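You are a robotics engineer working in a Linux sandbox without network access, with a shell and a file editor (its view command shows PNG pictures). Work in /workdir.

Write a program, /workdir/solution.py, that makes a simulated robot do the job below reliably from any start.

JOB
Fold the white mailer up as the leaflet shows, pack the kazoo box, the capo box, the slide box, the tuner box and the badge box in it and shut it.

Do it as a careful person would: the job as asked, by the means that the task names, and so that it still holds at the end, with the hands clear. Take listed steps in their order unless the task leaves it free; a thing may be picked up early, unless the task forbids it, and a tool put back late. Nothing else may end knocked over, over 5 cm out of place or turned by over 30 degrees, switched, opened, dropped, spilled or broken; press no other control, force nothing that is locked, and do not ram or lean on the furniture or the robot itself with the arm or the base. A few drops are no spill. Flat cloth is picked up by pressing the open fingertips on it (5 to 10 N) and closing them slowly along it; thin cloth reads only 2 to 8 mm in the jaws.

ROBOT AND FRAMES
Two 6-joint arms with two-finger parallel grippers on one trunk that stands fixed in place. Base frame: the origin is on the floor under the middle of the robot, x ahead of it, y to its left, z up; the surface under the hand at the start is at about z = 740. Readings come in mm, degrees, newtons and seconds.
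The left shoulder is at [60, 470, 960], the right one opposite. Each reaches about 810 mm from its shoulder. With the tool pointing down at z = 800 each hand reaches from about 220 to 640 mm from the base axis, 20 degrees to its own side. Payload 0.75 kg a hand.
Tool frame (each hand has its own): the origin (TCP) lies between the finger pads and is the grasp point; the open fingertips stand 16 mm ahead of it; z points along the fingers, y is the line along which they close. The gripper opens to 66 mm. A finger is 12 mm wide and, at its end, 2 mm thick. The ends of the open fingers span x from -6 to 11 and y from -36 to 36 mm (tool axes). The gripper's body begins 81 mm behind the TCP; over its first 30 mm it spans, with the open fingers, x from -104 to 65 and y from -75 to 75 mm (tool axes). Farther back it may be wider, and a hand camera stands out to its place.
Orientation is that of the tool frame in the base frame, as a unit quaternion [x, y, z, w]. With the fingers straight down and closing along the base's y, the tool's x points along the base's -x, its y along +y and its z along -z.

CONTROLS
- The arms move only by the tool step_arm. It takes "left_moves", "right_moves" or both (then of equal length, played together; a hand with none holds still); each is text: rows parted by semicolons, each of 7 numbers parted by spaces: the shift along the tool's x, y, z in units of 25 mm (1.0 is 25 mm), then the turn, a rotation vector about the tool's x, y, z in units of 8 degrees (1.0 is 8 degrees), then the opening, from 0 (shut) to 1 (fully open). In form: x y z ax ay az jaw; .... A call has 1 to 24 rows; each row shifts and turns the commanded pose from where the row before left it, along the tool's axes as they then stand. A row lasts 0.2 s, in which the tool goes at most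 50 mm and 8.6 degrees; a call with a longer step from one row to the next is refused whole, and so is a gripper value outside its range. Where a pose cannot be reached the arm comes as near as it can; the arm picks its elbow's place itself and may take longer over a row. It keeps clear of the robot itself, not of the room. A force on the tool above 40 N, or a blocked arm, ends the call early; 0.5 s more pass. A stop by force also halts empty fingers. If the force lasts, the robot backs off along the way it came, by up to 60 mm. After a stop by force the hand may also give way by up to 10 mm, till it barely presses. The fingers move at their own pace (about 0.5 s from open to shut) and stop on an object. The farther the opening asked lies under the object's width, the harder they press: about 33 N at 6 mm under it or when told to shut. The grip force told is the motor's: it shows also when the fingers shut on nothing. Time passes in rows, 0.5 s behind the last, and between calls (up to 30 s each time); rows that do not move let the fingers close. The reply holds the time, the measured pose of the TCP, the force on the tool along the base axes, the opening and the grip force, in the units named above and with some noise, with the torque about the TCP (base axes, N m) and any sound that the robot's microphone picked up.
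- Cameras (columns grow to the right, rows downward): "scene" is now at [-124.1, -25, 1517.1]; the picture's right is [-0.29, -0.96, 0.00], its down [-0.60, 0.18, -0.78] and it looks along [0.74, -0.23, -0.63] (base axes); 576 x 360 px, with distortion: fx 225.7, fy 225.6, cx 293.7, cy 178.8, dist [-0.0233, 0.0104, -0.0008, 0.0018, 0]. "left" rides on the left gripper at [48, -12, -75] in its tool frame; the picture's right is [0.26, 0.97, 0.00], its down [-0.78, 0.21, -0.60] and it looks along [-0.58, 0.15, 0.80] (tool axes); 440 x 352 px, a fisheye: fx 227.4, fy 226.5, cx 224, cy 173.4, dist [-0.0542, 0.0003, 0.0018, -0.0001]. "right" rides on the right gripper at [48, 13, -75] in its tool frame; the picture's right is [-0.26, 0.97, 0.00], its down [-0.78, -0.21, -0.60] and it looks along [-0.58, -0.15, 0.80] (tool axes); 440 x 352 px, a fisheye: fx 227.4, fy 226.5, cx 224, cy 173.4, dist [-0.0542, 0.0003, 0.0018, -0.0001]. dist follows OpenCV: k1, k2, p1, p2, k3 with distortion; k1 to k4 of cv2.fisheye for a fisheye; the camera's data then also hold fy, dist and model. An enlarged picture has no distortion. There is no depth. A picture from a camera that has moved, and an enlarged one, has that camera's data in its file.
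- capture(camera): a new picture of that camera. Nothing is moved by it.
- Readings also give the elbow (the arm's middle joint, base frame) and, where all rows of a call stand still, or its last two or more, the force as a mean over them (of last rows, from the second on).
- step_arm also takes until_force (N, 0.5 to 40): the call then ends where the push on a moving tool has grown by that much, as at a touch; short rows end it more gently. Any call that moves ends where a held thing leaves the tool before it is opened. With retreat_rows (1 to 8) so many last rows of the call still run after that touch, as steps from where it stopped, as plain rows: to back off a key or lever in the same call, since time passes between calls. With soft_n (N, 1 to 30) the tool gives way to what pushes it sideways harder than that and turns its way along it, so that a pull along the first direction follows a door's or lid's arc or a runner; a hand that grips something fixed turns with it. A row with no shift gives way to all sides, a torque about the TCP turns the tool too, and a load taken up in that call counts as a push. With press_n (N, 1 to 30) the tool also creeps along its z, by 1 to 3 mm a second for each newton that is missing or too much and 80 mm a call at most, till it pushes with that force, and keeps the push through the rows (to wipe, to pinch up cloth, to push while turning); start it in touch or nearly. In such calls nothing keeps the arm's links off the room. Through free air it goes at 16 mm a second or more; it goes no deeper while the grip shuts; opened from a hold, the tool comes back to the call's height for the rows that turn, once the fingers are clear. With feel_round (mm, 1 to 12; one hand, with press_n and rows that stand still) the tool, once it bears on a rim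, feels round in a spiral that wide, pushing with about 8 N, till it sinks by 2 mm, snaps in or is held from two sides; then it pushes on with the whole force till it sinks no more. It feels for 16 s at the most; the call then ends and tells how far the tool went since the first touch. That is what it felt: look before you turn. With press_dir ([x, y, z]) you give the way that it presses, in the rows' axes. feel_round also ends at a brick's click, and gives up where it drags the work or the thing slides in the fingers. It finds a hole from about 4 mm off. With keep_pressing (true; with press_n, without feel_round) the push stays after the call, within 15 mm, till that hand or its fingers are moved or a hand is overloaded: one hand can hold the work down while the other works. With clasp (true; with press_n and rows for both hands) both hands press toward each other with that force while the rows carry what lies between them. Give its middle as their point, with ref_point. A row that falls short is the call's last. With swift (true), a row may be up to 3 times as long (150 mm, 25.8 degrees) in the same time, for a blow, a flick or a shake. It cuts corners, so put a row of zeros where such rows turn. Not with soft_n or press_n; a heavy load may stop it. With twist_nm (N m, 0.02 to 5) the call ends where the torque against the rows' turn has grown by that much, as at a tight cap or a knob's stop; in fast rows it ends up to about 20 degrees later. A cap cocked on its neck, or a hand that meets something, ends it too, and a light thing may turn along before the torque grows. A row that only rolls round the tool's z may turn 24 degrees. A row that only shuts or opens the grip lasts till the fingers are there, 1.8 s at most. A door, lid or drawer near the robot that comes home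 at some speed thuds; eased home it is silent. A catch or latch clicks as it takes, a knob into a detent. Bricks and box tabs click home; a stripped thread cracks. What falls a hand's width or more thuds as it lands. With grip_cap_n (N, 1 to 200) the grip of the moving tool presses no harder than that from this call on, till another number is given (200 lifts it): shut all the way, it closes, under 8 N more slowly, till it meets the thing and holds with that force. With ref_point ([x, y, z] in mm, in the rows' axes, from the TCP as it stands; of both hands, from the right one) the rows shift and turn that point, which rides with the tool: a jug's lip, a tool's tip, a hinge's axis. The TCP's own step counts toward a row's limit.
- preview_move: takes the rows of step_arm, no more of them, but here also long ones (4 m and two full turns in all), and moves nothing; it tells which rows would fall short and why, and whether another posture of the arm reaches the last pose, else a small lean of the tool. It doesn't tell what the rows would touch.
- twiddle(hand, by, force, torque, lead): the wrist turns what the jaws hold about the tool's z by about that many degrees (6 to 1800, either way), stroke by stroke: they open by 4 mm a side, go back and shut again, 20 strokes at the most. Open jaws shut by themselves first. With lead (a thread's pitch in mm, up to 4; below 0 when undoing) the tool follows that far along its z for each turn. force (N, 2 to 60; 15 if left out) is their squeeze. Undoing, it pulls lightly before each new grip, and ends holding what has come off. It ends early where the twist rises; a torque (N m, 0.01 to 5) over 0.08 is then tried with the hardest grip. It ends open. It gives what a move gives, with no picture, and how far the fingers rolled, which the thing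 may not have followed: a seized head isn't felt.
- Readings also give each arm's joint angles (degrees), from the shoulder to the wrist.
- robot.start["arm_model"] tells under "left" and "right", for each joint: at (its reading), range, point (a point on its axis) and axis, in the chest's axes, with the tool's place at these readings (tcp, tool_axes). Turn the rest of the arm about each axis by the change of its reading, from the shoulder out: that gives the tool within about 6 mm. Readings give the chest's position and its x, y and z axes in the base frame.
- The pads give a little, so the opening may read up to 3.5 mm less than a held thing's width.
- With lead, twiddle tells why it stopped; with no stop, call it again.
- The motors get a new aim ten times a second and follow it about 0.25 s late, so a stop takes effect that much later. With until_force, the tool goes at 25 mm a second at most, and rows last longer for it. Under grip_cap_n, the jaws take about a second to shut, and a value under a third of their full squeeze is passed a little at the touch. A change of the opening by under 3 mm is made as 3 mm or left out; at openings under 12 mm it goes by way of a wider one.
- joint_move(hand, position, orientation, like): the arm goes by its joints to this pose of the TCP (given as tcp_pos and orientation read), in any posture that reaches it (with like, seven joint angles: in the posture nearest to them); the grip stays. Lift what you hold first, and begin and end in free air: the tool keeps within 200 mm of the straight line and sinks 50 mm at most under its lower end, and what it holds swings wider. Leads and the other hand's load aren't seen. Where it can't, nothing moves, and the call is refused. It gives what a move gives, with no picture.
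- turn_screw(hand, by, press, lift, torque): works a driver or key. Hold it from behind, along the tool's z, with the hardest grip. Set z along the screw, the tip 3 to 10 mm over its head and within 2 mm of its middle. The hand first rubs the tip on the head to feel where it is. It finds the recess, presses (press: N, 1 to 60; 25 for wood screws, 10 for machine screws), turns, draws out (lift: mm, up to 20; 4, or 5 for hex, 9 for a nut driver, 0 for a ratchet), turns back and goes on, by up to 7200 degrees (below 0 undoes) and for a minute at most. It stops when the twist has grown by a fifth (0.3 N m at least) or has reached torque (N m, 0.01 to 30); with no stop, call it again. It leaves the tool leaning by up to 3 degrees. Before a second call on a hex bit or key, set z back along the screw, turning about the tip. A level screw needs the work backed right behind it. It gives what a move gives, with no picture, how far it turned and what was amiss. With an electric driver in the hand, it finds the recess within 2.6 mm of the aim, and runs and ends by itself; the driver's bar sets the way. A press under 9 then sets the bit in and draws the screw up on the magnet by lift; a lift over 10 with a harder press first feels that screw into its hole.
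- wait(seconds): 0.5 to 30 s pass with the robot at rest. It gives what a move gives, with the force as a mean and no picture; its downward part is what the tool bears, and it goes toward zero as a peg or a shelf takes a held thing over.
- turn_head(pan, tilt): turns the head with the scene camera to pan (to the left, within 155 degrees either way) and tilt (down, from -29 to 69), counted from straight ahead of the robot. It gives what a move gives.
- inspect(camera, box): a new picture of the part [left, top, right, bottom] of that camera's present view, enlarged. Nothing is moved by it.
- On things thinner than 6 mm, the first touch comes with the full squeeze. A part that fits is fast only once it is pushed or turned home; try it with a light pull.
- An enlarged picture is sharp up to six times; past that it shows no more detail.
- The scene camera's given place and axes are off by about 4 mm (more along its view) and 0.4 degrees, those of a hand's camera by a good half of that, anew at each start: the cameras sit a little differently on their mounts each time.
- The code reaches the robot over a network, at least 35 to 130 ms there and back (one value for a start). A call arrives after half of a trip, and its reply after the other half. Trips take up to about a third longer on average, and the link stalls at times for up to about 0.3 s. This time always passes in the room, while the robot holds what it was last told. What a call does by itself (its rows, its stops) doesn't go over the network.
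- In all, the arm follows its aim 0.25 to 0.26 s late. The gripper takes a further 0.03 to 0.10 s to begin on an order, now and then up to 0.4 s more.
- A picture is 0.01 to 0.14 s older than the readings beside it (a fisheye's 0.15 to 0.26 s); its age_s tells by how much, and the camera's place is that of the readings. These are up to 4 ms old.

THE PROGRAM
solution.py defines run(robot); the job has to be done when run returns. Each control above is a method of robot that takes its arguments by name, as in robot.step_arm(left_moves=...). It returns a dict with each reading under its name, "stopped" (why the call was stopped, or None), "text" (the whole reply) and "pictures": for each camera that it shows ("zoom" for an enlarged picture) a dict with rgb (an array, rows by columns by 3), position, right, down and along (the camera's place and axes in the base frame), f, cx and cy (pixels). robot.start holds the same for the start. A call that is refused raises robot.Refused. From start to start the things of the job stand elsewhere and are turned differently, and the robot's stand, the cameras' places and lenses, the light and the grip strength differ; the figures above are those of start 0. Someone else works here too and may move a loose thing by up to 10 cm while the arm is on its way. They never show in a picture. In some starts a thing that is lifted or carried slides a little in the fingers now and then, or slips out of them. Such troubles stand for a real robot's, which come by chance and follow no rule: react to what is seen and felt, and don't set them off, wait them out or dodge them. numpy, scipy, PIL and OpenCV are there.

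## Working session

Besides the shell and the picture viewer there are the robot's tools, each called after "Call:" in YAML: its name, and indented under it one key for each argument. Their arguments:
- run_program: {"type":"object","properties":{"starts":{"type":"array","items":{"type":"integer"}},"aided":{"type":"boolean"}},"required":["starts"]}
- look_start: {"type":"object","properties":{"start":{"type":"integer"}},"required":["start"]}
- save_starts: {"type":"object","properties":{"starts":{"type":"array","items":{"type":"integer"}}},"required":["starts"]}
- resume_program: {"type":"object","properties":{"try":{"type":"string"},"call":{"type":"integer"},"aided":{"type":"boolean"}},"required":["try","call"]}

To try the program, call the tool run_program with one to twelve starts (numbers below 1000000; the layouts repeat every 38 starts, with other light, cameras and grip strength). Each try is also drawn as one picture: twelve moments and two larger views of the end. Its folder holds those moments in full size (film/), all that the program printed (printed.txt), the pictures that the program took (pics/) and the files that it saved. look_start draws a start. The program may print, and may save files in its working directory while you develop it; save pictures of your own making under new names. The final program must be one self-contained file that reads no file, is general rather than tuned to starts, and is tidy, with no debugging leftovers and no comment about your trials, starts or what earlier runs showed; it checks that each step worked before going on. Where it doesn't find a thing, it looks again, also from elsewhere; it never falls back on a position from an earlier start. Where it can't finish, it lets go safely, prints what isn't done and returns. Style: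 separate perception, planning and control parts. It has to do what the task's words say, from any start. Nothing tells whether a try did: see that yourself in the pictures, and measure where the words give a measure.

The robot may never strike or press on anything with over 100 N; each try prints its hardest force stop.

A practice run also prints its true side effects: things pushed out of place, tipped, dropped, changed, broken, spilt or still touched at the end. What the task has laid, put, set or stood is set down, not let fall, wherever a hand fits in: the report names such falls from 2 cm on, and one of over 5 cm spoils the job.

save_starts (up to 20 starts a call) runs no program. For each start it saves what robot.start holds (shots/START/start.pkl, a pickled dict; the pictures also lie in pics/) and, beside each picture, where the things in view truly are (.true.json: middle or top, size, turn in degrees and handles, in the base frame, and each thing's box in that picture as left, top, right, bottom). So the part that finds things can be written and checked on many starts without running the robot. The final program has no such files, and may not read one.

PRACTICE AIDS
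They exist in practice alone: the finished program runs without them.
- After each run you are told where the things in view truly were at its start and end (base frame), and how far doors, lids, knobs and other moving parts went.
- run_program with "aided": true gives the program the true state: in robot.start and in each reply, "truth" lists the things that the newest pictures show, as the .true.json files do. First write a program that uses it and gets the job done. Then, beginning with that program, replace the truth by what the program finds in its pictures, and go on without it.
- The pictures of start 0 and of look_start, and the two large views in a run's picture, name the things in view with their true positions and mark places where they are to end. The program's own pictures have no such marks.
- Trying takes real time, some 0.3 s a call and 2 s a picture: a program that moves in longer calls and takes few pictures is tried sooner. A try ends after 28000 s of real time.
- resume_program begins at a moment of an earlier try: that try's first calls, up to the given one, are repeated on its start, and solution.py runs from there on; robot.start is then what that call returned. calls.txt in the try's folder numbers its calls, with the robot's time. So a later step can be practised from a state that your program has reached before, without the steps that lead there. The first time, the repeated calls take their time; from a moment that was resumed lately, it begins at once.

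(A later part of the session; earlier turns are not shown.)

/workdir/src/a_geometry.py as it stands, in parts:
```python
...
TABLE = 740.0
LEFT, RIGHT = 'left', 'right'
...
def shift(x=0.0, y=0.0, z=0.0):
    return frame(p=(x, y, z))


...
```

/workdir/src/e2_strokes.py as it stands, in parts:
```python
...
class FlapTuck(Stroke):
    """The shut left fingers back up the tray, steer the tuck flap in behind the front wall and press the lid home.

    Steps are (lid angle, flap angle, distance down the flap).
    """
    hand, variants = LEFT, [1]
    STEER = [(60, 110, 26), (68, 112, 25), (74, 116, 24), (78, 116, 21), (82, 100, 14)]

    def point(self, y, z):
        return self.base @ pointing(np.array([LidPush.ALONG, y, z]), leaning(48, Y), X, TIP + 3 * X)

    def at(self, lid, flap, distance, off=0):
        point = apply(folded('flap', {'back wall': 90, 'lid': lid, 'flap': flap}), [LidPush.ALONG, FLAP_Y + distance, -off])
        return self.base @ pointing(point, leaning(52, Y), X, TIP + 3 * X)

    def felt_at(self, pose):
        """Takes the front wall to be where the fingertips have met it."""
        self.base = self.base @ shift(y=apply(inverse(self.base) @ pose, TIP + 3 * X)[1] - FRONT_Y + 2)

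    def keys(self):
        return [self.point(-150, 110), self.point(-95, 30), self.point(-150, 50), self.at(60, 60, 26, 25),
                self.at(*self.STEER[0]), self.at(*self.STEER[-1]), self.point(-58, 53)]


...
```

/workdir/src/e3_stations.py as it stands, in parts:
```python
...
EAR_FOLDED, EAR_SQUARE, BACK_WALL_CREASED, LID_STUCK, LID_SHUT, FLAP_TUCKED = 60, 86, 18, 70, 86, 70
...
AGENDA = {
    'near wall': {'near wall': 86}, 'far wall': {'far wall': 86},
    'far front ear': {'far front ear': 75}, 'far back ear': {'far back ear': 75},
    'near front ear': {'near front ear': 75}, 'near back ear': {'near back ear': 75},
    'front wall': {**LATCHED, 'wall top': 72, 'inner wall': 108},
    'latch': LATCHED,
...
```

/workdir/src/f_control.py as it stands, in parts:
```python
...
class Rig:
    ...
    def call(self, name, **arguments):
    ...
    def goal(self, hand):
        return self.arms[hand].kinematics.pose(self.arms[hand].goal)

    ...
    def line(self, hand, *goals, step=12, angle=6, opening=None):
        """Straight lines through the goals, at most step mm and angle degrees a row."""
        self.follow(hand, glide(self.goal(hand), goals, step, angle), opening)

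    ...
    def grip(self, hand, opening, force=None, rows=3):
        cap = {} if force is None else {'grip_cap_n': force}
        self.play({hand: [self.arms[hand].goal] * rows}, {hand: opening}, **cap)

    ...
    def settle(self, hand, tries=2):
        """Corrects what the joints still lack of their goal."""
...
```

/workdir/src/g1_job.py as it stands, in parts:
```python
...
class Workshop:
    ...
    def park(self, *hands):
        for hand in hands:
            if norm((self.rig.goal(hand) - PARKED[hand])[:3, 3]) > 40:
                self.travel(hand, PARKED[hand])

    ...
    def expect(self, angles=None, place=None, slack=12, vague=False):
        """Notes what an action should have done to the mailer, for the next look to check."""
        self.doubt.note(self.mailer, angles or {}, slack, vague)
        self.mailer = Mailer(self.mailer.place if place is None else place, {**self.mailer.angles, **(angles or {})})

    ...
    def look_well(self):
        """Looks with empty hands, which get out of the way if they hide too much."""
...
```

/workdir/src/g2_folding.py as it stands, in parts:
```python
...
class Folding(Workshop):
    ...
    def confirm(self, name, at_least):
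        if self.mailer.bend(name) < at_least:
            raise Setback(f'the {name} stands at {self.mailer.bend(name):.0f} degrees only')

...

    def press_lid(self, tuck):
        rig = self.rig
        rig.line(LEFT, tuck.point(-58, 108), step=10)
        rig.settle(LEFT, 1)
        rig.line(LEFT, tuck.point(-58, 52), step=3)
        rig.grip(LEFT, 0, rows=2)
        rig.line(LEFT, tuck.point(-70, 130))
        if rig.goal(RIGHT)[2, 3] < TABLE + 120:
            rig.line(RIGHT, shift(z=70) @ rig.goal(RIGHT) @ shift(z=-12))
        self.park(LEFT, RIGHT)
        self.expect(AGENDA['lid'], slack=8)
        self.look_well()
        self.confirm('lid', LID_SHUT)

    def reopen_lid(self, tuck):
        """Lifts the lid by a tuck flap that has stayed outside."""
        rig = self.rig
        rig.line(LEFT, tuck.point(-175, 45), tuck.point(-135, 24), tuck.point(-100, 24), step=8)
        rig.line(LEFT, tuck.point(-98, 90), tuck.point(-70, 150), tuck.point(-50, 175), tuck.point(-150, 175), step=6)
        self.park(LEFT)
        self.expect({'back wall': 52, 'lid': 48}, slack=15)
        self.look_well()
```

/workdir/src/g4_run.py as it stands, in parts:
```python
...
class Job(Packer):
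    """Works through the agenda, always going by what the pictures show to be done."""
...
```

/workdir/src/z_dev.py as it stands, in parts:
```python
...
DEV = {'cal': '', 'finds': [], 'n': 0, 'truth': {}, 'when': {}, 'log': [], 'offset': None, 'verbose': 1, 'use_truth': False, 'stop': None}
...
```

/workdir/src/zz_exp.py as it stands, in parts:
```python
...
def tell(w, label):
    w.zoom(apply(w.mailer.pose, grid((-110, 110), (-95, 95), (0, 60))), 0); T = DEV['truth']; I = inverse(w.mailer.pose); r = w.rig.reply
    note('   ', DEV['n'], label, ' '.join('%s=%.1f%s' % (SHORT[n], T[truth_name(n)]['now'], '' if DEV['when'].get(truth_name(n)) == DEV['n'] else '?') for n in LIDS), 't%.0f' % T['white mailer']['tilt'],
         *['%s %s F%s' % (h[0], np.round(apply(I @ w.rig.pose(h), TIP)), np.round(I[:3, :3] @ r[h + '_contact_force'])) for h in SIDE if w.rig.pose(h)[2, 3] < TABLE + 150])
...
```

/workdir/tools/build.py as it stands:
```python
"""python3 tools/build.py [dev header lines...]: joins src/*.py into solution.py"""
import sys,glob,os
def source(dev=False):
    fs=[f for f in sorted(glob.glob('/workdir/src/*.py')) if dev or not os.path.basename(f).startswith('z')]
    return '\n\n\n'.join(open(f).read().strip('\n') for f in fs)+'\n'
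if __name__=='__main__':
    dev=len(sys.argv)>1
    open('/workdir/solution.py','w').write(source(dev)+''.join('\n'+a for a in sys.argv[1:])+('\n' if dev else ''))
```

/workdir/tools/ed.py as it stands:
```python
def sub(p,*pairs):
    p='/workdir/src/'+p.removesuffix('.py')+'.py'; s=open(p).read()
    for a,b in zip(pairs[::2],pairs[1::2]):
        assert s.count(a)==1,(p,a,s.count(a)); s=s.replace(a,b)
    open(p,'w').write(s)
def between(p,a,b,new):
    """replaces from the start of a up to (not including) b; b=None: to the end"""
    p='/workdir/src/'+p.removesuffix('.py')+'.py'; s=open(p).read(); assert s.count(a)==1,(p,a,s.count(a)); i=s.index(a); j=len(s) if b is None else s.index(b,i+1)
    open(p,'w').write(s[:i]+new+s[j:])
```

```bash
cd /workdir; cat $(ls -d runs/* | tail -1)/notes.txt
```

```text
resumed 108_start74 1000
close_lid @1000 t=1731
  look 1003 (433,-196,185.3) FW=90 wt=80 iw=99 fl=66 nw=89 nfe=90 fw=89 ffe=90 ERR [-1.5 -5.8 -0.3] {}
  look 1028 (435,-199,185.2) bw=90 l=59 nwg=93 nbe=90 fwg=89 fbe=90 ERR [-1.2 -5.8 -0.3] {'nbe': -9}
tuck_flap @1029 t=1776
    1040 before bw=90.4 l=80.0 fl=96.3 nwg=92.8? fwg=89.0? FW=89.5 wt=80.6 iw=98.5 t0 l [  13. -107.  111.] F[-0. -1. -5.] r [ 9. 60. 55.] F[ 1.  3. -0.]
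    1045 down 52 bw=90.4 l=91.2 fl=89.1 nwg=92.8? fwg=89.0? FW=89.5 wt=80.6 iw=98.5 t0 l [ 13. -57.  56.] F[  7. -10.   4.] r [ 8. 59. 55.] F[1. 2. 1.]
    1047 up bw=90.4 l=91.2 fl=89.1 nwg=92.8? fwg=89.0? FW=89.5 wt=80.6 iw=98.5 t0 l [ 13. -60.  83.] F[-8. 13. -4.] r [ 8. 59. 55.] F[1. 1. 0.]
    1050 down 49 bw=90.4 l=91.2 fl=89.1 nwg=92.8? fwg=89.0? FW=89.5 wt=80.6 iw=98.5 t0 l [ 12. -56.  56.] F[ 3. -6.  5.] r [ 8. 59. 55.] F[0. 1. 0.]
    1052 up bw=90.4 l=91.2 fl=89.1 nwg=92.8? fwg=89.0? FW=89.5 wt=80.6 iw=98.5 t0 l [ 13. -60.  84.] F[-7. 11. -5.] r [ 8. 59. 55.] F[ 0.  1. -0.]
    1055 down 46 bw=90.4 l=91.8 fl=88.5 nwg=92.8? fwg=89.0? FW=89.5 wt=80.6 iw=98.5 t0 l [ 11. -56.  54.] F[ 5. -6.  6.] r [ 8. 59. 55.] F[ 1.  1. -1.]
    1057 up bw=90.4 l=91.8 fl=88.5 nwg=92.8? fwg=89.0? FW=89.5 wt=80.6 iw=98.5 t0 l [ 13. -60.  84.] F[-8. 13. -5.] r [ 8. 59. 55.] F[ 1.  2. -0.]
    1060 down 43 bw=90.4 l=91.8 fl=88.5 nwg=92.8? fwg=89.0? FW=89.5 wt=80.6 iw=98.5 t0 l [ 11. -55.  54.] F[ 6. -9.  8.] r [ 8. 59. 56.] F[ 0.  1. -1.]
    1062 up bw=90.4 l=91.8 fl=88.5 nwg=92.8? fwg=89.0? FW=89.5 wt=80.6 iw=98.5 t0 l [ 14. -60.  81.] F[-5.  7. -5.] r [ 8. 59. 56.] F[ 1.  1. -1.]
    1065 off bw=87.5 l=91.4 fl=88.2 nwg=92.7? fwg=89.0? FW=89.5 wt=80.6 iw=98.5 t0 l [ 14. -73. 128.] F[-7. 10. -4.] r [ 14.  65. 129.] F[ 1. -0. -5.]
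    1070 later bw=87.5 l=91.4 fl=88.2? nwg=92.7 fwg=88.9? FW=89.5? wt=80.6? iw=98.5? t0
let_go @1070 t=1861
end 1070 cpu 7
```

```bash
cd /workdir/tools; export OMP_NUM_THREADS=1 PYTHONPATH=$PYTHONPATH:.; python3 - <<'E'
from ed import *
between('g2_folding','    def press_lid(self, tuck):','    def reopen_lid','''    def press_lid(self, tuck):
        """Presses the lid home, and once more when the back wall is free: as that springs back, the lid rises."""
        rig = self.rig
        rig.line(LEFT, tuck.point(-58, 108), step=10)
        rig.settle(LEFT, 1)
        for height in tuck.PRESSES:
            rig.line(LEFT, tuck.point(-58, height), step=3)
            rig.grip(LEFT, 0, rows=2)
            rig.line(LEFT, tuck.point(-58, 80))
            if rig.goal(RIGHT)[2, 3] < TABLE + 120:
                rig.line(RIGHT, shift(z=70) @ rig.goal(RIGHT) @ shift(z=-12))
        rig.line(LEFT, tuck.point(-70, 130))
        self.park(LEFT, RIGHT)
        self.expect(AGENDA['lid'], slack=8)
        self.look_well()
        self.confirm('lid', LID_SHUT)

''')
sub('e2_strokes','''(82, 100, 14)]
''','''(82, 100, 14)]
    PRESSES = 46, 49        # heights aimed at, a little under the lid
''')
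E
cat >> ../src/zz_exp.py <<'E'
def tell_end():
    f = Job.let_go
    def g(w):
        f(w)
        if DEV['truth'] and 'lid' in w.finished: w.rig.call('wait', seconds=10); tell(w, 'end')
    Job.let_go = g
E
python3 build.py "resumed('108_start74',1000,'108_start69',994)" "tell_end()"; grep -n "close_lid" ../runs/108_start7[35]/notes.txt
```

```text
../runs/108_start73/notes.txt:275:close_lid @1156 t=1944
../runs/108_start75/notes.txt:208:close_lid @953 t=1622
```

Call:
resume_program:
  try: "108_start74"
  call: 1000
  aided: true

```text
start 74: the program ran to its end; ended at 1840 s after 58 calls; force stops 0; side effects: none; picture: runs/110_start74/film.png
truly, at the start (base frame, mm): white mailer middle [374.0, -339.0, 741.0], turned -179.0 degrees; kazoo box middle [490.0, 62.0, 760.0], turned -112.0 degrees; white mailer inside top [374.0, -341.0, 743.0], turned -179.0 degrees; capo box middle [424.0, 94.0, 759.0], turned -119.0 degrees; slide box middle [358.0, 125.0, 761.0], turned -110.0 degrees; tuner box middle [307.0, 198.0, 760.0], turned -118.0 degrees; badge box middle [269.0, 118.0, 758.0], turned -111.0 degrees; white mailer left side middle [508.0, -337.0, 741.0], turned to 0.0 degrees (shut 90.0, open 0.0); white mailer left front ear middle [505.0, -219.0, 741.0], turned to -0.0 degrees (shut 90.0, open 0.0); white mailer front wall middle [372.0, -221.0, 741.0], turned to -0.0 degrees (shut 90.0, open 0.0); white mailer wall top middle [372.0, -191.0, 741.0], turned to -0.0 degrees (shut 90.0, open 0.0); order board middle [383.0, 113.0, 744.0], turned -115.0 degrees; white mailer inner wall middle [371.0, -162.0, 741.0], turned to -0.0 degrees (shut 90.0, open 0.0); white mailer left back ear middle [510.0, -455.0,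 741.0], turned to 0.0 degrees (shut 90.0, open 0.0); white mailer back wall middle [377.0, -458.0, 741.0], turned to -0.0 degrees (shut 90.0, open 0.0); mailer leaflet middle [704.0, -226.0, 873.0], turned -88.0 degrees
truly, at the end (base frame, mm): white mailer middle [435.0, -197.0, 741.0], turned -175.0 degrees; white mailer inside top [436.0, -198.0, 743.0], turned -175.0 degrees; white mailer back wall middle [444.0, -289.0, 768.0], turned to 87.8 degrees (shut 90.0, open 0.0); white mailer right lid wing middle [335.0, -210.0, 770.0], turned to 92.7 degrees (shut 90.0, open 0.0); white mailer right side middle [329.0, -206.0, 768.0], turned to 89.6 degrees (shut 90.0, open 0.0); white mailer lid middle [436.0, -204.0, 791.0], turned to 94.3 degrees (shut 90.0, open 0.0)
truly, parts that move: white mailer left side turns from 90 (shut) to 0 (open) degrees: 0 at the start, 0 to 89.6 on the way, 89.6 at the end; white mailer left front ear turns from 90 (shut) to 0 (open) degrees: -0 at the start, -0 to -0 on the way, -0 at the end; white mailer front wall turns from 90 (shut) to 0 (open) degrees: -0 at the start, -0 to 89.8 on the way, 89.5 at the end; white mailer wall top turns from 90 (shut) to 0 (open) degrees: -0 at the start, -0 to 80.7 on the way, 80.7 at the end; white mailer inner wall turns from 90 (shut) to 0 (open) degrees: -0 at the start, -0 to 98.8 on the way, 98.4 at the end; white mailer left back ear turns from 90 (shut) to 0 (open) degrees: 0 at the start, 0 to 90 on the way, 89.5 at the end; white mailer back wall turns from 90 (shut) to 0 (open) degrees: -0 at the start, -0 to 90.5 on the way, 87.8 at the end; white mailer lid flap turns from 90 (shut) to 0 (open) degrees: 66.2 at the start, 66.2 to 116.7 on the way, 85.5 at the end
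The mailer is folded, packed and shut.
```

```bash
cd /workdir; cat $(ls -d runs/* | tail -1)/notes.txt
```

```text
resumed 108_start74 1000
close_lid @1000 t=1731
  look 1003 (433,-196,185.1) FW=90 wt=80 iw=99 fl=66 nw=89 nwg=93 nfe=90 fw=89 ERR [-1.5 -5.9 -0.1] {}
  look 1027 (435,-199,185.1) bw=90 l=59 nbe=90 fwg=89 fbe=90 ERR [-1.1 -5.8 -0.4] {'nbe': -9}
tuck_flap @1029 t=1776
press_lid @1039 t=1798
  look 1053 (435,-197,184.7) bw=88 l=94 fl=86 ERR [-1.  -5.1  0. ] {}
let_go @1056 t=1827
    1058 end bw=87.8 l=94.3 fl=85.5? nwg=92.7 fwg=88.9? FW=89.5? wt=80.7? iw=98.4? t0
end 1058 cpu 8
```

```bash
cd /workdir; grep -n "bend\b" src/[a-g]*.py; sed -n 1,21p src/g2_folding.py; cat src/g1_job.py
```

```text
src/b_arms.py:47:        bend = np.degrees(np.arccos((norm(w) ** 2 - upper ** 2 - FOREARM ** 2) / (2 * upper * FOREARM)))
src/b_arms.py:49:    lift = atand(norm(w[..., :2]), w[..., 2]) - atand(FOREARM * sind(bend), upper + FOREARM * cosd(bend))
src/b_arms.py:50:    M = np.swapaxes(spin(2, pan) @ spin(1, lift + bend), -1, -2) @ T[..., :3, :3]
src/b_arms.py:52:    return np.stack([side * pan, lift - crook, bend + crook, side * atand(M[..., 1, 2], M[..., 0, 2]),
src/c_mailer.py:118:    def bend(self, name):
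src/c_mailer.py:125:def rest_angle(overbend):
src/c_mailer.py:127:    return 0.56 * (overbend - 14)
src/e2_strokes.py:59:            self.path = self.pushing_path(crease.overbend)
src/e3_stations.py:11:    overbend: float         # angle to which it is pushed for that
src/g2_folding.py:17:        if self.mailer.bend(name) < at_least:
src/g2_folding.py:18:            raise Setback(f'the {name} stands at {self.mailer.bend(name):.0f} degrees only')
src/g2_folding.py:59:        rig, crease, angle = self.rig, CREASES[name], self.mailer.bend(name)
src/g2_folding.py:152:        if self.mailer.bend('front wall') < 30:
src/g4_run.py:14:        bend, rolled = self.mailer.bend, self.mailer.bend('front wall') > 80
src/g4_run.py:20:            return bend('lid') >= LID_SHUT and bend('flap') >= FLAP_TUCKED
src/g4_run.py:22:            return bend(step) >= BACK_WALL_CREASED or bend('lid') > LID_CREASED
src/g4_run.py:23:        if step in LID_PARTS and bend('back wall') > 10 or step not in LID_PARTS and rolled:
src/g4_run.py:25:        return bend(step) >= self.wanted[step] - 9 * (step in self.finished)
# ======================================================================================================
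# The job: folding and closing the mailer
# ======================================================================================================

class Folding(Workshop):
    """The steps that work on the card. Each ends with a look, and raises Setback if it achieved nothing."""

    def __init__(self, robot):
        super().__init__(robot)
        self.wanted = {name: CREASES[name].enough if name in CREASES else EAR_FOLDED for name in PANELS}
        self.finished, self.latch_presses = set(), 0

    def bound(self, stroke):
        return stroke.bind(self.kinematics(), self.room, self.mailer.pose)

    def confirm(self, name, at_least):
        if self.mailer.bend(name) < at_least:
            raise Setback(f'the {name} stands at {self.mailer.bend(name):.0f} degrees only')

    # ---- moving the whole mailer

# ======================================================================================================
# The job: getting to know the scene, and moving about in it
# ======================================================================================================

class Workshop:
    """The robot together with all that is known of the scene."""
    HEAD_POSES = ((-12, 50), (-30, 55), (8, 55))
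    CALIBRATION_VIEWS = 14

    def __init__(self, robot):
        self.rig = Rig(robot)
        self.room, self.survey = Room(), None
        self.scene, self.correction, self.white = None, np.eye(4), None
        self.mailer, self.doubt, self.boxes = None, Doubt(), {}

    def kinematics(self):
        return {hand: arm.kinematics for hand, arm in self.rig.arms.items()}

    def zoom(self, points, border=8):
        """An enlarged scene picture that holds all the points."""
        pixels = self.scene.project(np.array(points))
        low, high = pixels.min(0) - border, pixels.max(0) + border
        half = np.minimum(max(*((high - low) / self.scene.size), 1 / 6), 1) * (self.scene.size - 1) / 2
        middle = np.clip((low + high) / 2, half, self.scene.size - 1 - half)
        return Shot(self.rig.picture('scene', np.r_[middle - half, middle + half]), self.correction)

    def obstacles(self, hand):
        """Points on the mailer, on the boxes and on the other arm."""
        other = self.rig.arms[OTHER[hand]]
        centres, radii = other.kinematics.spheres(other.goal, other.opening)
        skin = centres[:, None] + radii[:, None, None] * unit(grid(*[(-1, 0, 1)] * 3))
        card = [apply(self.mailer.pose, shell(self.mailer.angles))] if self.mailer else []
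        return np.vstack([skin.reshape(-1, 3), *card, *(box.skin() for box in self.boxes.values())])

    def travel(self, hand, pose, opening=None, load=0):
        """Takes a hand through free air to a pose; load is how far what it holds stands out."""
        arm = self.rig.arms[hand]
        goal = arm.kinematics.joints(pose)
        if joint_leeway(goal) < -5:
            raise Setback(f'the {hand} hand cannot reach its next pose')
        width = max(self.rig.opening(hand), opening or 0)
        path = plan_travel(arm.kinematics, self.room, arm.goal, goal, width, self.obstacles(hand), load)
        arm.trim, arm.push = np.zeros(6), np.zeros(3)
        self.rig.play({hand: path}, None if opening is None else {hand: opening})

    def reach(self, hand, pose, opening):
        """Travels to a pose over the mailer, and after a long way makes sure that it still lies there."""
        distance, before = norm((self.rig.goal(hand) - pose)[:3, 3]), self.mailer.pose
        self.travel(hand, pose, opening)
        if distance > 80:
            self.look()
            drift = self.mailer.pose @ inverse(before)
            if norm((drift @ pose - pose)[:3, 3]) > 4 or norm(turn_vector(drift)) > 2:
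                raise Setback('the mailer has been moved')

    def let_go(self):
        """Opens the hands, draws them out of whatever they are in, and parks them."""
        rig = self.rig
        for hand, arm in rig.arms.items():
            pose = rig.goal(hand)
            if apply(pose, TIP)[2] < TABLE + 75:
                with contextlib.suppress(Setback):
                    rig.bear(hand, 0)
                    rig.grip(hand, FULL_OPENING if rig.opening(hand) > 1 else 0, rows=4)
                    rig.line(hand, shift(z=25) @ pose @ shift(z=-60), step=8)
        for hand in SIDE:
            with contextlib.suppress(Setback):
                self.park(hand)

    def park(self, *hands):
        for hand in hands:
            if norm((self.rig.goal(hand) - PARKED[hand])[:3, 3]) > 40:
                self.travel(hand, PARKED[hand])

    def look_around(self):
        """Finds the blank, the table and what stands on it."""
        for hand in SIDE:
            self.rig.anchor(hand)
            self.rig.line(hand, shift(290 - self.rig.goal(hand)[0, 3], -60 * SIDE[hand], 30) @ self.rig.goal(hand), step=30)
        self.park(RIGHT, LEFT)
        for pan, tilt in self.HEAD_POSES:
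            self.rig.call('turn_head', pan=pan, tilt=tilt)
            self.rig.call('wait', seconds=1)
            self.correction = np.eye(4)
            self.scene = Shot(self.rig.picture('scene'))
            place, fit = find_blank(self.scene)
            if fit < 0.35:
                continue
            place, self.correction, share = level_scene_camera(self.zoom(apply(lying(place), BLANK_RIM)), place)
            if share > 0.5:
                break
        else:
            raise GiveUp('the flat mailer was not found')
        self.scene = Shot(self.scene.picture, self.correction)
        self.mailer = Mailer(place)
        self.white = card_white(self.scene, self.mailer)
        overview = self.zoom(grid((200, 900), (-950, 500), [TABLE]).tolist() + [[1000, -200, 1050]], 0)
        self.survey = survey_table(overview, self.mailer.pose)
        self.room = Room(self.survey)

    def calibrate(self, hand):
        """Learns where an arm's tool really is, from views of the flat blank. Tells whether that worked."""
        rig, arm, blank = self.rig, self.rig.arms[hand], self.mailer
        mount = inverse(read_pose(rig.robot.start, hand)) @ stated_pose(rig.robot.start['pictures'][hand])
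        calibration = ArmCalibration(hand, blank)
        for q in plan_calibration(arm.kinematics, self.room, blank.pose, mount, self.CALIBRATION_VIEWS):
            with contextlib.suppress(Setback):
                self.travel(hand, arm.kinematics.pose(q), FULL_OPENING)
                rig.call('wait', seconds=0.5)
                shot = Shot(rig.picture(hand))
                calibration.add(shot, rig.joints(hand), inverse(read_pose(rig.reply, hand)) @ shot.pose)
        self.park(hand)
        self.look()
        if apart(self.mailer.place, blank.place) > 5 or not calibration.is_sound():
            return False
        arm.kinematics, arm.camera_seat = calibration.kinematics, nudge(calibration.x[9:15])
        arm.camera_white = calibration.white()
        return True

    def prepare(self):
        self.look_around()
        for hand in (RIGHT, LEFT):
            if not any(self.calibrate(hand) for _ in range(3)):
                raise GiveUp(f'the {hand} arm could not be calibrated')

    def expect(self, angles=None, place=None, slack=12, vague=False):
        """Notes what an action should have done to the mailer, for the next look to check."""
        self.doubt.note(self.mailer, angles or {}, slack, vague)
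        self.mailer = Mailer(self.mailer.place if place is None else place, {**self.mailer.angles, **(angles or {})})

    def view(self, shot):
        """A scene picture prepared for fitting, with the robot masked."""
        parts = [arm.kinematics.silhouette(self.rig.joints(hand), self.rig.opening(hand)) for hand, arm in self.rig.arms.items()]
        return CardView(shot, self.white, [np.concatenate(each) for each in zip(*parts)])

    def hand_view(self, hand, of_card=False):
        """A picture from a hand's camera prepared for fitting, with the fingers masked."""
        shot, arm = self.rig.hand_shot(hand), self.rig.arms[hand]
        fingers = finger_spheres(self.rig.opening(hand))
        return CardView(shot, card_white(shot, self.mailer) if of_card else arm.camera_white,
                        (apply(self.rig.pose(hand), fingers[:, :3]), fingers[:, 3] + 8))

    def mailer_shots(self, mailer):
        """A picture of the tray and one of the lid, wide enough for panels that have not gone where they should."""
        states = [{**mailer.angles, **changes} for changes in
                  ({}, self.doubt.former, {name: mailer.angles[name] / 2 for name in self.doubt.former})]
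        parts = [[name for name in PANELS if ('back wall' in lineage(name)) == of_lid] for of_lid in (False, True)]
        return [self.zoom(np.vstack([apply(mailer.pose @ folded(name, angles), FACE_SAMPLES[name])
                                     for name in names for angles in states]), 4) for names in parts]

    def look(self):
        """Updates the mailer from pictures. Tells whether they showed well what has been worked on."""
        fit = MailerFit(self.mailer, self.doubt, LATCHED if self.rig.clicks >= TABS else ())
        fit.solve([self.view(shot) for shot in self.mailer_shots(fit.mailer)])
        found = fit.found()
        if not found:
            fit.search(self.view(self.zoom(apply(self.mailer.pose, shell(self.mailer.angles, rims_only=True)), 26)))
        if not found or not fit.framed():
            fit.solve([self.view(shot) for shot in self.mailer_shots(fit.mailer)])
        if not fit.found():
            raise Setback('the mailer is not to be seen')
        self.mailer, clear = fit.mailer, fit.clear()
        self.doubt = Doubt(former={} if clear else self.doubt.former)
        return clear

    def look_well(self):
        """Looks with empty hands, which get out of the way if they hide too much."""
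        with contextlib.suppress(Setback):
            if self.look():
                return
        self.park(LEFT, RIGHT)
        self.look()
        self.doubt = Doubt()

    def look_from_hand(self, name, former):
        """Measures one hinge from above, for a panel whose edge rises along the head's line of sight."""
        fit = MailerFit(self.mailer, Doubt(former={name: former}), set(NAMES) - {name})
        fit.solve_angles(self.hand_view(RIGHT, of_card=True))
        fits, seen, _ = (values[NAMES.index(name)] for values in fit.support())
        if fits > 0.3 and seen > 40:
            self.mailer = Mailer(self.mailer.place, fit.mailer.angles)
```

```bash
cd /workdir; sed -n 60,209p src/e3_stations.py; sed -n 21,222p src/g2_folding.py
```

```text
def card_leeway(room, places, angles):
    rims = shell(angles, rims_only=True)
    return in_batches(lambda some: room.clearance(apply(lying(some), rims)).min(1), places) / 2


def folding_task(name, angles):
    crease, now = CREASES[name], angles[name]
    stages = [now] + [angle for angle in (30, 55, 74) if now + 5 < angle < crease.enough + 4]
    fingers = grid([-crease.length - 8 if now < Straddle.FLAT else 0, 40], (-10, 10), [0])
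    return Task([[Straddle(crease, angle) for angle in stages]], np.vstack([FOOTING, apply(hinge_frame(name), fingers)]))


def task_for(step, angles):
    if step in CREASES:
        return folding_task(step, angles)
    if step.endswith('ear'):
        return Task([[EarRoll(*step.split()[:2], angles)]])
    if step == 'front wall':
        return Task([roll_strokes(angles, slide) for slide in SLIDES])
    if step == 'latch':
        return Task([[TopPress()]])
    if step == 'back wall':
        return Task([[Clamp(), LidLift(angles)] + [EarFlatten(side, 70) for side in SIDES]])
    if step == 'packing':
        return Task([[Packing()]])
    return Task([[FlapTuck()] + [LidPush()] * int(angles['lid'] < LID_STUCK)])


LATCHED = {'front wall': 90, 'wall top': 80, 'inner wall': 100, 'near wall': 89, 'far wall': 89,
           'near front ear': 90, 'far front ear': 90}
# The steps in their order, with the angles at which each leaves the card.
AGENDA = {
    'near wall': {'near wall': 86}, 'far wall': {'far wall': 86},
    'far front ear': {'far front ear': 75}, 'far back ear': {'far back ear': 75},
    'near front ear': {'near front ear': 75}, 'near back ear': {'near back ear': 75},
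    'front wall': {**LATCHED, 'wall top': 72, 'inner wall': 108},
    'latch': LATCHED,
    'far wing': {'far wing': 90}, 'near wing': {'near wing': 90}, 'flap': {'flap': 70},
    'back wall': {'back wall': 30, 'flap': 66, 'near back ear': 90, 'far back ear': 90},
    'packing': {},
    'lid': {'back wall': 89, 'lid': 92, 'flap': 88}}
LID_PARTS = ('far wing', 'near wing', 'flap')
# Steps of one stage may be taken in any order.
STAGE = {step: stage for step in AGENDA for stage in ('near wall', 'far wall', 'ear', 'wing') if step.endswith(stage)}
STAGE['far wall'] = 'near wall'


@dataclass
class Move:
    worth: float
    leeway: float
    place: np.ndarray
    stroke: Stroke


class StationPlanner:
    """Chooses places for the mailer that suit a step, and as many of the following steps as may be."""
    PLACES = grid(span(290, 560, 15), span(-510, -90, 15), span(154, 214, 6))
    ENOUGH, GOOD = 1.0, 6.0
    WELL_IN_VIEW, MOST_MOVES = -380, 3

    def __init__(self, arms, survey):
        self.arms, self.tables, self.failures = arms, {}, []
        self.full_room, self.cleared_room = Room(survey), Room(survey, BOARD_HEIGHT)

    def room(self, step):
        return self.cleared_room if step in ('packing', 'lid') else self.full_room

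    def leeway(self, step, places, angles):
        """The leeway for a step at each place; less of it near places where that step has failed."""
        leeway = task_for(step, angles).leeway(self.arms, self.room(step), places, angles)
        failed = sum(apart(places, place) < 25 for name, place in self.failures if name == step)
        return np.where(failed, np.minimum(leeway, np.maximum(np.minimum(leeway, 4) - 2 * failed, -4)), leeway)

    def suits(self, step, mailer):
        return self.leeway(step, mailer.place[None], mailer.angles)[0]

    def outlook(self, step, angles):
        """For every place, how many of the following steps could be done there too."""
        angles, count, still = dict(angles), 0, 1.0
        for name in list(AGENDA)[list(AGENDA).index(step):]:
            if name != step:
                if name not in self.tables:
                    self.tables[name] = self.leeway(name, self.PLACES, angles)
                still = np.minimum(still, np.clip(self.tables[name] / self.GOOD, 0, 1))
                count = count + still
            angles.update(AGENDA[name])
        return count

    @staticmethod
    def routes(room, mailer, goal, stopovers):
        """The freest ways to the goal, straight or by one of the stopovers, each with what it lacks of room."""
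        detours = apart(stopovers, mailer.place) + apart(stopovers, goal)
        middles = np.vstack([(mailer.place + goal) / 2, stopovers[np.argsort(detours)[:360:3]]])
        ways = np.concatenate([np.linspace(mailer.place, middles, 6, axis=1), np.linspace(middles, goal, 6, axis=1)[:, 1:]], 1)
        leeway = card_leeway(room, ways.reshape(-1, 3), mailer.angles).reshape(len(ways), -1)
        lack = np.minimum(leeway.min(1) - min(leeway[0, 0] - 1.5, leeway[0, -1] - 1, 1), 0)
        return [(ways[i], lack[i]) for i in np.argsort(-lack, kind='stable')[:12]]

    def mover(self, room, mailer, route):
        """A bound stroke that takes the mailer along a route, and its leeway."""
        moves = inverse(mailer.pose) @ lying(route)
        strokes = [WallGrip(side, y, min(mailer.angles[f'{side} wall'] + 10, 89), moves)
                   for y in (15, -15, 45, -45) for side in SIDES if mailer.angles[f'{side} wall'] > 55]
        card = cKDTree(shell(mailer.angles))
        strokes = [stroke for stroke in strokes if stroke.keeps_off(card)] or [Drag(moves)]
        merits = [stroke.merits(self.arms, room, mailer.pose[None]).max() - 0.3 * i for i, stroke in enumerate(strokes)]
        return strokes[np.argmax(merits)].bind(self.arms, room, mailer.pose), max(merits)

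    def choose(self, steps, mailer, moved):
        """One of the steps, and the move that has to come before it, if any; moved counts the moves just made."""
        leeways = {step: self.suits(step, mailer) for step in steps}
        for step in sorted(steps, key=lambda step: mailer.angles.get(step, 0) < 5):
            if leeways[step] >= self.ENOUGH:
                return step, None
        moves = {step: move for step in steps for move in [self.next_move(step, mailer)] if move}
        step = max(steps, key=leeways.get)
        futile = [move.leeway < leeways[step] + 2 or apart(move.place, mailer.place) < 9 for move in moves.values()]
        if leeways[step] > -8 and (all(futile) or moved >= self.MOST_MOVES):
            return step, None
        if not moves:
            raise Setback(f'there is no room to work on the {step}')
        return max(moves.items(), key=lambda pair: pair[1].worth)

    def next_move(self, step, mailer):
        """The best place for a step that the mailer can be taken to, or None."""
        if mailer.angles['lid'] >= LID_STUCK:
            return None
        room = self.room(step)
        can_turn = max(mailer.angles[f'{side} wall'] for side in SIDES) > 55
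        places = self.PLACES if can_turn else np.unique(self.PLACES * [1, 1, 0] + Z * mailer.place[2], axis=0)
        leeway = self.leeway(step, places, mailer.angles)
        worth = 2 * np.minimum(leeway, self.GOOD) + 0.3 * leeway - 0.008 * norm((places - mailer.place) * [1, 1, 2])
        worth += 0.03 * np.minimum(places[:, 1] - self.WELL_IN_VIEW, 0) + (self.outlook(step, mailer.angles) if can_turn else 0)
        stopovers = places[card_leeway(room, places, mailer.angles) > 2]
        makeshift, least = None, -6
        for i in np.argsort(-worth)[:15]:
            nearby = places[i] + (grid(span(-9, 9, 3), span(-9, 9, 4.5), span(-4, 4, 2) if can_turn else [0])
                                  if -8 < leeway[i] < self.GOOD else np.zeros((1, 3)))
            finer = self.leeway(step, nearby, mailer.angles)
            for route, lack in self.routes(room, mailer, nearby[finer.argmax()], stopovers) if finer.max() > least else []:
                stroke, merit = self.mover(room, mailer, route)
                tightest = min(merit, lack, finer.max())
                if tightest > least:
                    makeshift, least = Move(worth[i] + 2 * tightest, finer.max(), route[-1], stroke), tightest
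                if tightest == 0:
                    return makeshift
        return makeshift

    def move_mailer(self, move):
        self.park(LEFT)
        (self.drag if isinstance(move.stroke, Drag) else self.carry)(move.stroke)
        self.expect(place=move.place, slack=25)
        self.look_well()

    def drag(self, stroke):
        rig, first, last = self.rig, stroke.stations[0], stroke.stations[-1]
        self.reach(RIGHT, stroke.at(first, 80), 0)
        rig.line(RIGHT, stroke.at(first, 10))
        rig.settle(RIGHT)
        rig.line(RIGHT, stroke.at(first, 1), step=4)
        rig.bear(RIGHT, 9)
        rig.grip(RIGHT, 0, rows=2)
        rig.line(RIGHT, *[stroke.at(moved, 1) for moved in stroke.stations], step=6)
        rig.bear(RIGHT, 0)
        rig.line(RIGHT, stroke.at(last, 80))

    def take_wall(self, stroke, opening):
        self.reach(RIGHT, shift(z=65) @ stroke.at(), opening)
        self.rig.line(RIGHT, shift(z=30) @ stroke.at())
        self.rig.settle(RIGHT)
        self.rig.line(RIGHT, stroke.at(), step=8)
        self.rig.grip(RIGHT, 0, FULL_SQUEEZE, rows=6)

    def carry(self, stroke):
        rig = self.rig
        self.take_wall(stroke, 44)
        rig.line(RIGHT, *[stroke.at(moved=moved) for moved in stroke.stations], angle=3)
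        rig.settle(RIGHT)
        rig.grip(RIGHT, 36)
        rig.line(RIGHT, shift(z=65) @ stroke.at(moved=stroke.stations[-1]))

    # ---- side walls, wings and tuck flap

    def fold(self, name):
        """One stroke of the straddling fingers, which leaves the panel some degrees higher."""
        rig, crease, angle = self.rig, CREASES[name], self.mailer.bend(name)
        self.park(LEFT)
        stroke = self.bound(Straddle(crease, angle))
        press = self.land(stroke, 28 if stroke.flat else 23 if stroke.lifting else 19)
        path = stroke.clear_path()
        if stroke.lifting:
            rig.bear(RIGHT, press, stroke.pad(FULL_OPENING - 5), (7 if stroke.flat else 5) * stroke.inward())
            rig.grip(RIGHT, 45, crease.squeeze, rows=3 if crease.squeeze > 8 else 7)
        with contextlib.suppress(Setback):
            rig.follow(RIGHT, [stroke.at(*step) for step in path], path[:, 1] - (12 if stroke.lifting else 1),
                       grip_cap_n=crease.squeeze if stroke.lifting else 30)
        for push in (0.5 * press, 2, 0):
            with contextlib.suppress(Setback):
                rig.bear(RIGHT, push, stroke.pad(FULL_OPENING))
                back = stroke.way_back(path, rig.goal(RIGHT), rig.opening(RIGHT))
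                rig.follow(RIGHT, [stroke.at(*step) for step in back], back[:, 1])
                break
        rig.bear(RIGHT, 0)
        rig.line(RIGHT, stroke.at(5, z=6, back=2), stroke.at(5, z=100, back=4), opening=FULL_OPENING)
        self.expect({name: self.mailer.angles[name] + crease.gain(angle)})
        self.look_well()
        if name.startswith('far') and norm((rig.goal(RIGHT) - stroke.at())[:3, 3]) < 130:
            self.look_from_hand(name, angle)
        self.confirm(name, min(angle + 2, self.wanted[name]))

    def land(self, stroke, force):
        """Sets the fingers down astride the panel and pins the card with the inner one. Returns the push for that."""
        rig = self.rig
        lean, back = stroke.LANDING_LEAN if stroke.flat else 0, 0 if stroke.lifting else 10
        self.reach(RIGHT, stroke.at(lean, z=95, back=back), FULL_OPENING)
        rig.line(RIGHT, stroke.at(lean, z=stroke.edge(stroke.angle)[1] + (18 if stroke.flat else 12), back=back))
        rig.settle(RIGHT)
        if not stroke.lifting:
            rig.line(RIGHT, stroke.at(z=9, back=back), stroke.at(z=9), step=5)
        rig.line(RIGHT, shift(z=2.5) @ (stroke.on_outer_finger(lean) if stroke.flat else stroke.at()), step=4)
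        rise, push = rig.touch_down(RIGHT, force, stroke.pad(FULL_OPENING))
        if abs(rise) > 8:
            raise Setback('the fingers did not come down where the table should be')
        stroke.base = shift(z=2.5 + rise) @ stroke.base
        if stroke.flat:
            stroke.start_at(self.level(stroke))
        return push

    def level(self, stroke):
        """Rocks the hand on its outer finger till the inner one bears and the outer one begins to rise."""
        pads, heights = stroke.pad(FULL_OPENING) * [[1, 1, 1], [1, -1, 1]], []
        for lean in span(stroke.LANDING_LEAN, 3, 0.5):
            self.rig.follow(RIGHT, [stroke.on_outer_finger(lean)])
            inner, outer = apply(self.rig.pose(RIGHT), pads)[:, 2]
            if len(heights) > 1 and outer > np.median(heights[-3:]) + 0.25 and inner - outer < CARD + 1.5:
                break
            heights.append(outer)
        return lean

    # ---- ears

    def fold_ear(self, name):
        rig = self.rig
        self.park(LEFT)
        stroke = self.bound(EarRoll(*name.split()[:2], self.mailer.angles))
        rest = rest_angle(stroke.OVERBEND)
        self.reach(RIGHT, stroke.at(stroke.angle, -55), 30)
        rig.line(RIGHT, stroke.at(stroke.angle, -14))
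        rig.settle(RIGHT)
        rig.line(RIGHT, stroke.at(stroke.angle), step=8)
        rig.grip(RIGHT, 0, 15, rows=5)
        rig.follow(RIGHT, [stroke.at(a) for a in np.r_[span(stroke.angle, stroke.OVERBEND, 4), span(stroke.OVERBEND, rest, 6)]])
        rig.grip(RIGHT, 24)
        rig.line(RIGHT, stroke.at(rest, -55), step=10)
        self.expect({name: rest - 6})
        self.look_well()
        self.confirm(name, EAR_FOLDED)

    # ---- the double front wall

    def roll_front_wall(self):
        rig = self.rig
        task = task_for('front wall', self.mailer.angles)
        way = task.ways[task.way_merits(self.kinematics(), self.room, self.mailer.place[None]).argmax()]
        grip, roll, tuck = (self.bound(stroke) for stroke in way)
        self.travel(LEFT, roll.at(*roll.approach[0]), 0)
        self.take_wall(grip, 53)
        rig.follow(RIGHT, [grip.at(moved=roll.moved(share, 0)) for share in np.linspace(0, 1, int(roll.tipping / 1.5) + 1)])
        rig.line(LEFT, *[roll.at(*step) for step in roll.approach[1:]])
        rig.settle(LEFT)
        for steps in (roll.approach[-1:] + roll.onset, roll.onset[-1:] + roll.lift):
            steps = roll.fine_steps(steps)
            rig.follow_both({LEFT: [roll.at(*step) for step in steps],
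                             RIGHT: [grip.at(moved=roll.moved(*step[2:])) for step in steps]})
            rig.bear(RIGHT, 8)
        slid = roll.moved(0, 1)
        self.expect({'front wall': 80}, place_of(grip.base @ slid), 10)
        self.look()
        if self.mailer.bend('front wall') < 30:
            raise Setback('the fingers did not get under the front wall')
        rig.line(RIGHT, grip.at(92, moved=slid @ shift(x=-4)), step=1.5, angle=1.5)
        with contextlib.suppress(Setback):
            for (inward, down), steps in roll.turn_in:
                rig.bear(LEFT, down, sideways=inward * roll.inward())
                rig.line(LEFT, *[roll.at(*step) for step in steps], step=3)
        rig.bear(LEFT, 11)
        rig.grip(LEFT, 0, rows=1)
        rig.bear(RIGHT, 0)
        rig.grip(RIGHT, 46)
        rig.line(RIGHT, grip.at(92, -70, slid))
        self.expect({**AGENDA['front wall'], 'wall top': 72, 'inner wall': 20}, slack=10)
        self.look()
        self.tuck_in(tuck, [roll.at(*step) for step in roll.LEAVE])

    def tuck_in(self, stroke, way_out):
        """Takes the inner wall over from the left hand, which then leaves, and draws it against the front wall."""
        rig = self.rig
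        stroke.rebase(self.mailer.pose)
        self.travel(RIGHT, stroke.at(*stroke.HOVER[0]), stroke.HOVER[0][3])
        self.expect(slack=12)
        self.look()
        self.confirm('front wall', 64)
        stroke.rebase(self.mailer.pose)
        rig.line(RIGHT, *[stroke.at(*step) for step in stroke.HOVER[1:]], step=10)
        rig.settle(RIGHT)
        rig.bear(RIGHT, 5)
        rig.follow(RIGHT, *stroke.path(stroke.LAND), grip_cap_n=FULL_SQUEEZE)
        rig.bear(LEFT, 0)
        rig.line(LEFT, *way_out, step=10)
        rig.follow(RIGHT, *stroke.path(stroke.DRAW))
        rig.grip(RIGHT, 0, rows=4)
        rig.bear(RIGHT, 0)
        if not 4 < rig.opening(RIGHT) < 30:
            raise Setback('the inner wall has slipped away')
        for _ in range(4):
            if rig.clicks < TABS:
                self.enter_tabs(stroke)
        rig.line(RIGHT, stroke.astride(12, 14), opening=30)
        rig.line(RIGHT, stroke.astride(20, 14), opening=FULL_OPENING)
        rig.grip(RIGHT, FULL_OPENING, rows=2)
        rig.line(RIGHT, stroke.astride(20, 100))
        self.park(LEFT)
        self.expect(AGENDA['latch' if rig.clicks >= TABS else 'front wall'], slack=10)
        self.look_well()
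        self.confirm('front wall', 80)

    def enter_tabs(self, stroke):
        """Leans the hand on the lightly held double wall, which rubs the inner wall down and its tabs into their slots."""
        rig = self.rig
        rig.line(RIGHT, stroke.astride(12, 14), opening=30)
        rig.line(RIGHT, stroke.astride(10, 11), step=2)
        rig.settle(RIGHT)
        rig.grip(RIGHT, 0, FULL_SQUEEZE, rows=6)
        rig.follow(RIGHT, [stroke.wedged(lean) for lean in (0, 0, 0, *span(0, 20, 2))], grip_cap_n=8)

    def latch(self):
        rig, stroke = self.rig, self.bound(TopPress())
        self.park(LEFT)
        self.reach(RIGHT, stroke.at(120), 0)
        rig.line(RIGHT, stroke.at(68))
        rig.settle(RIGHT)
        rig.line(RIGHT, stroke.at(58), step=3)
        rig.touch_down(RIGHT, 30, TIP)
        rig.grip(RIGHT, 0, rows=2)
        rig.bear(RIGHT, 0)
        rig.line(RIGHT, stroke.at(120))
        self.latch_presses += 1
        self.expect(slack=4)
        self.look_well()
```

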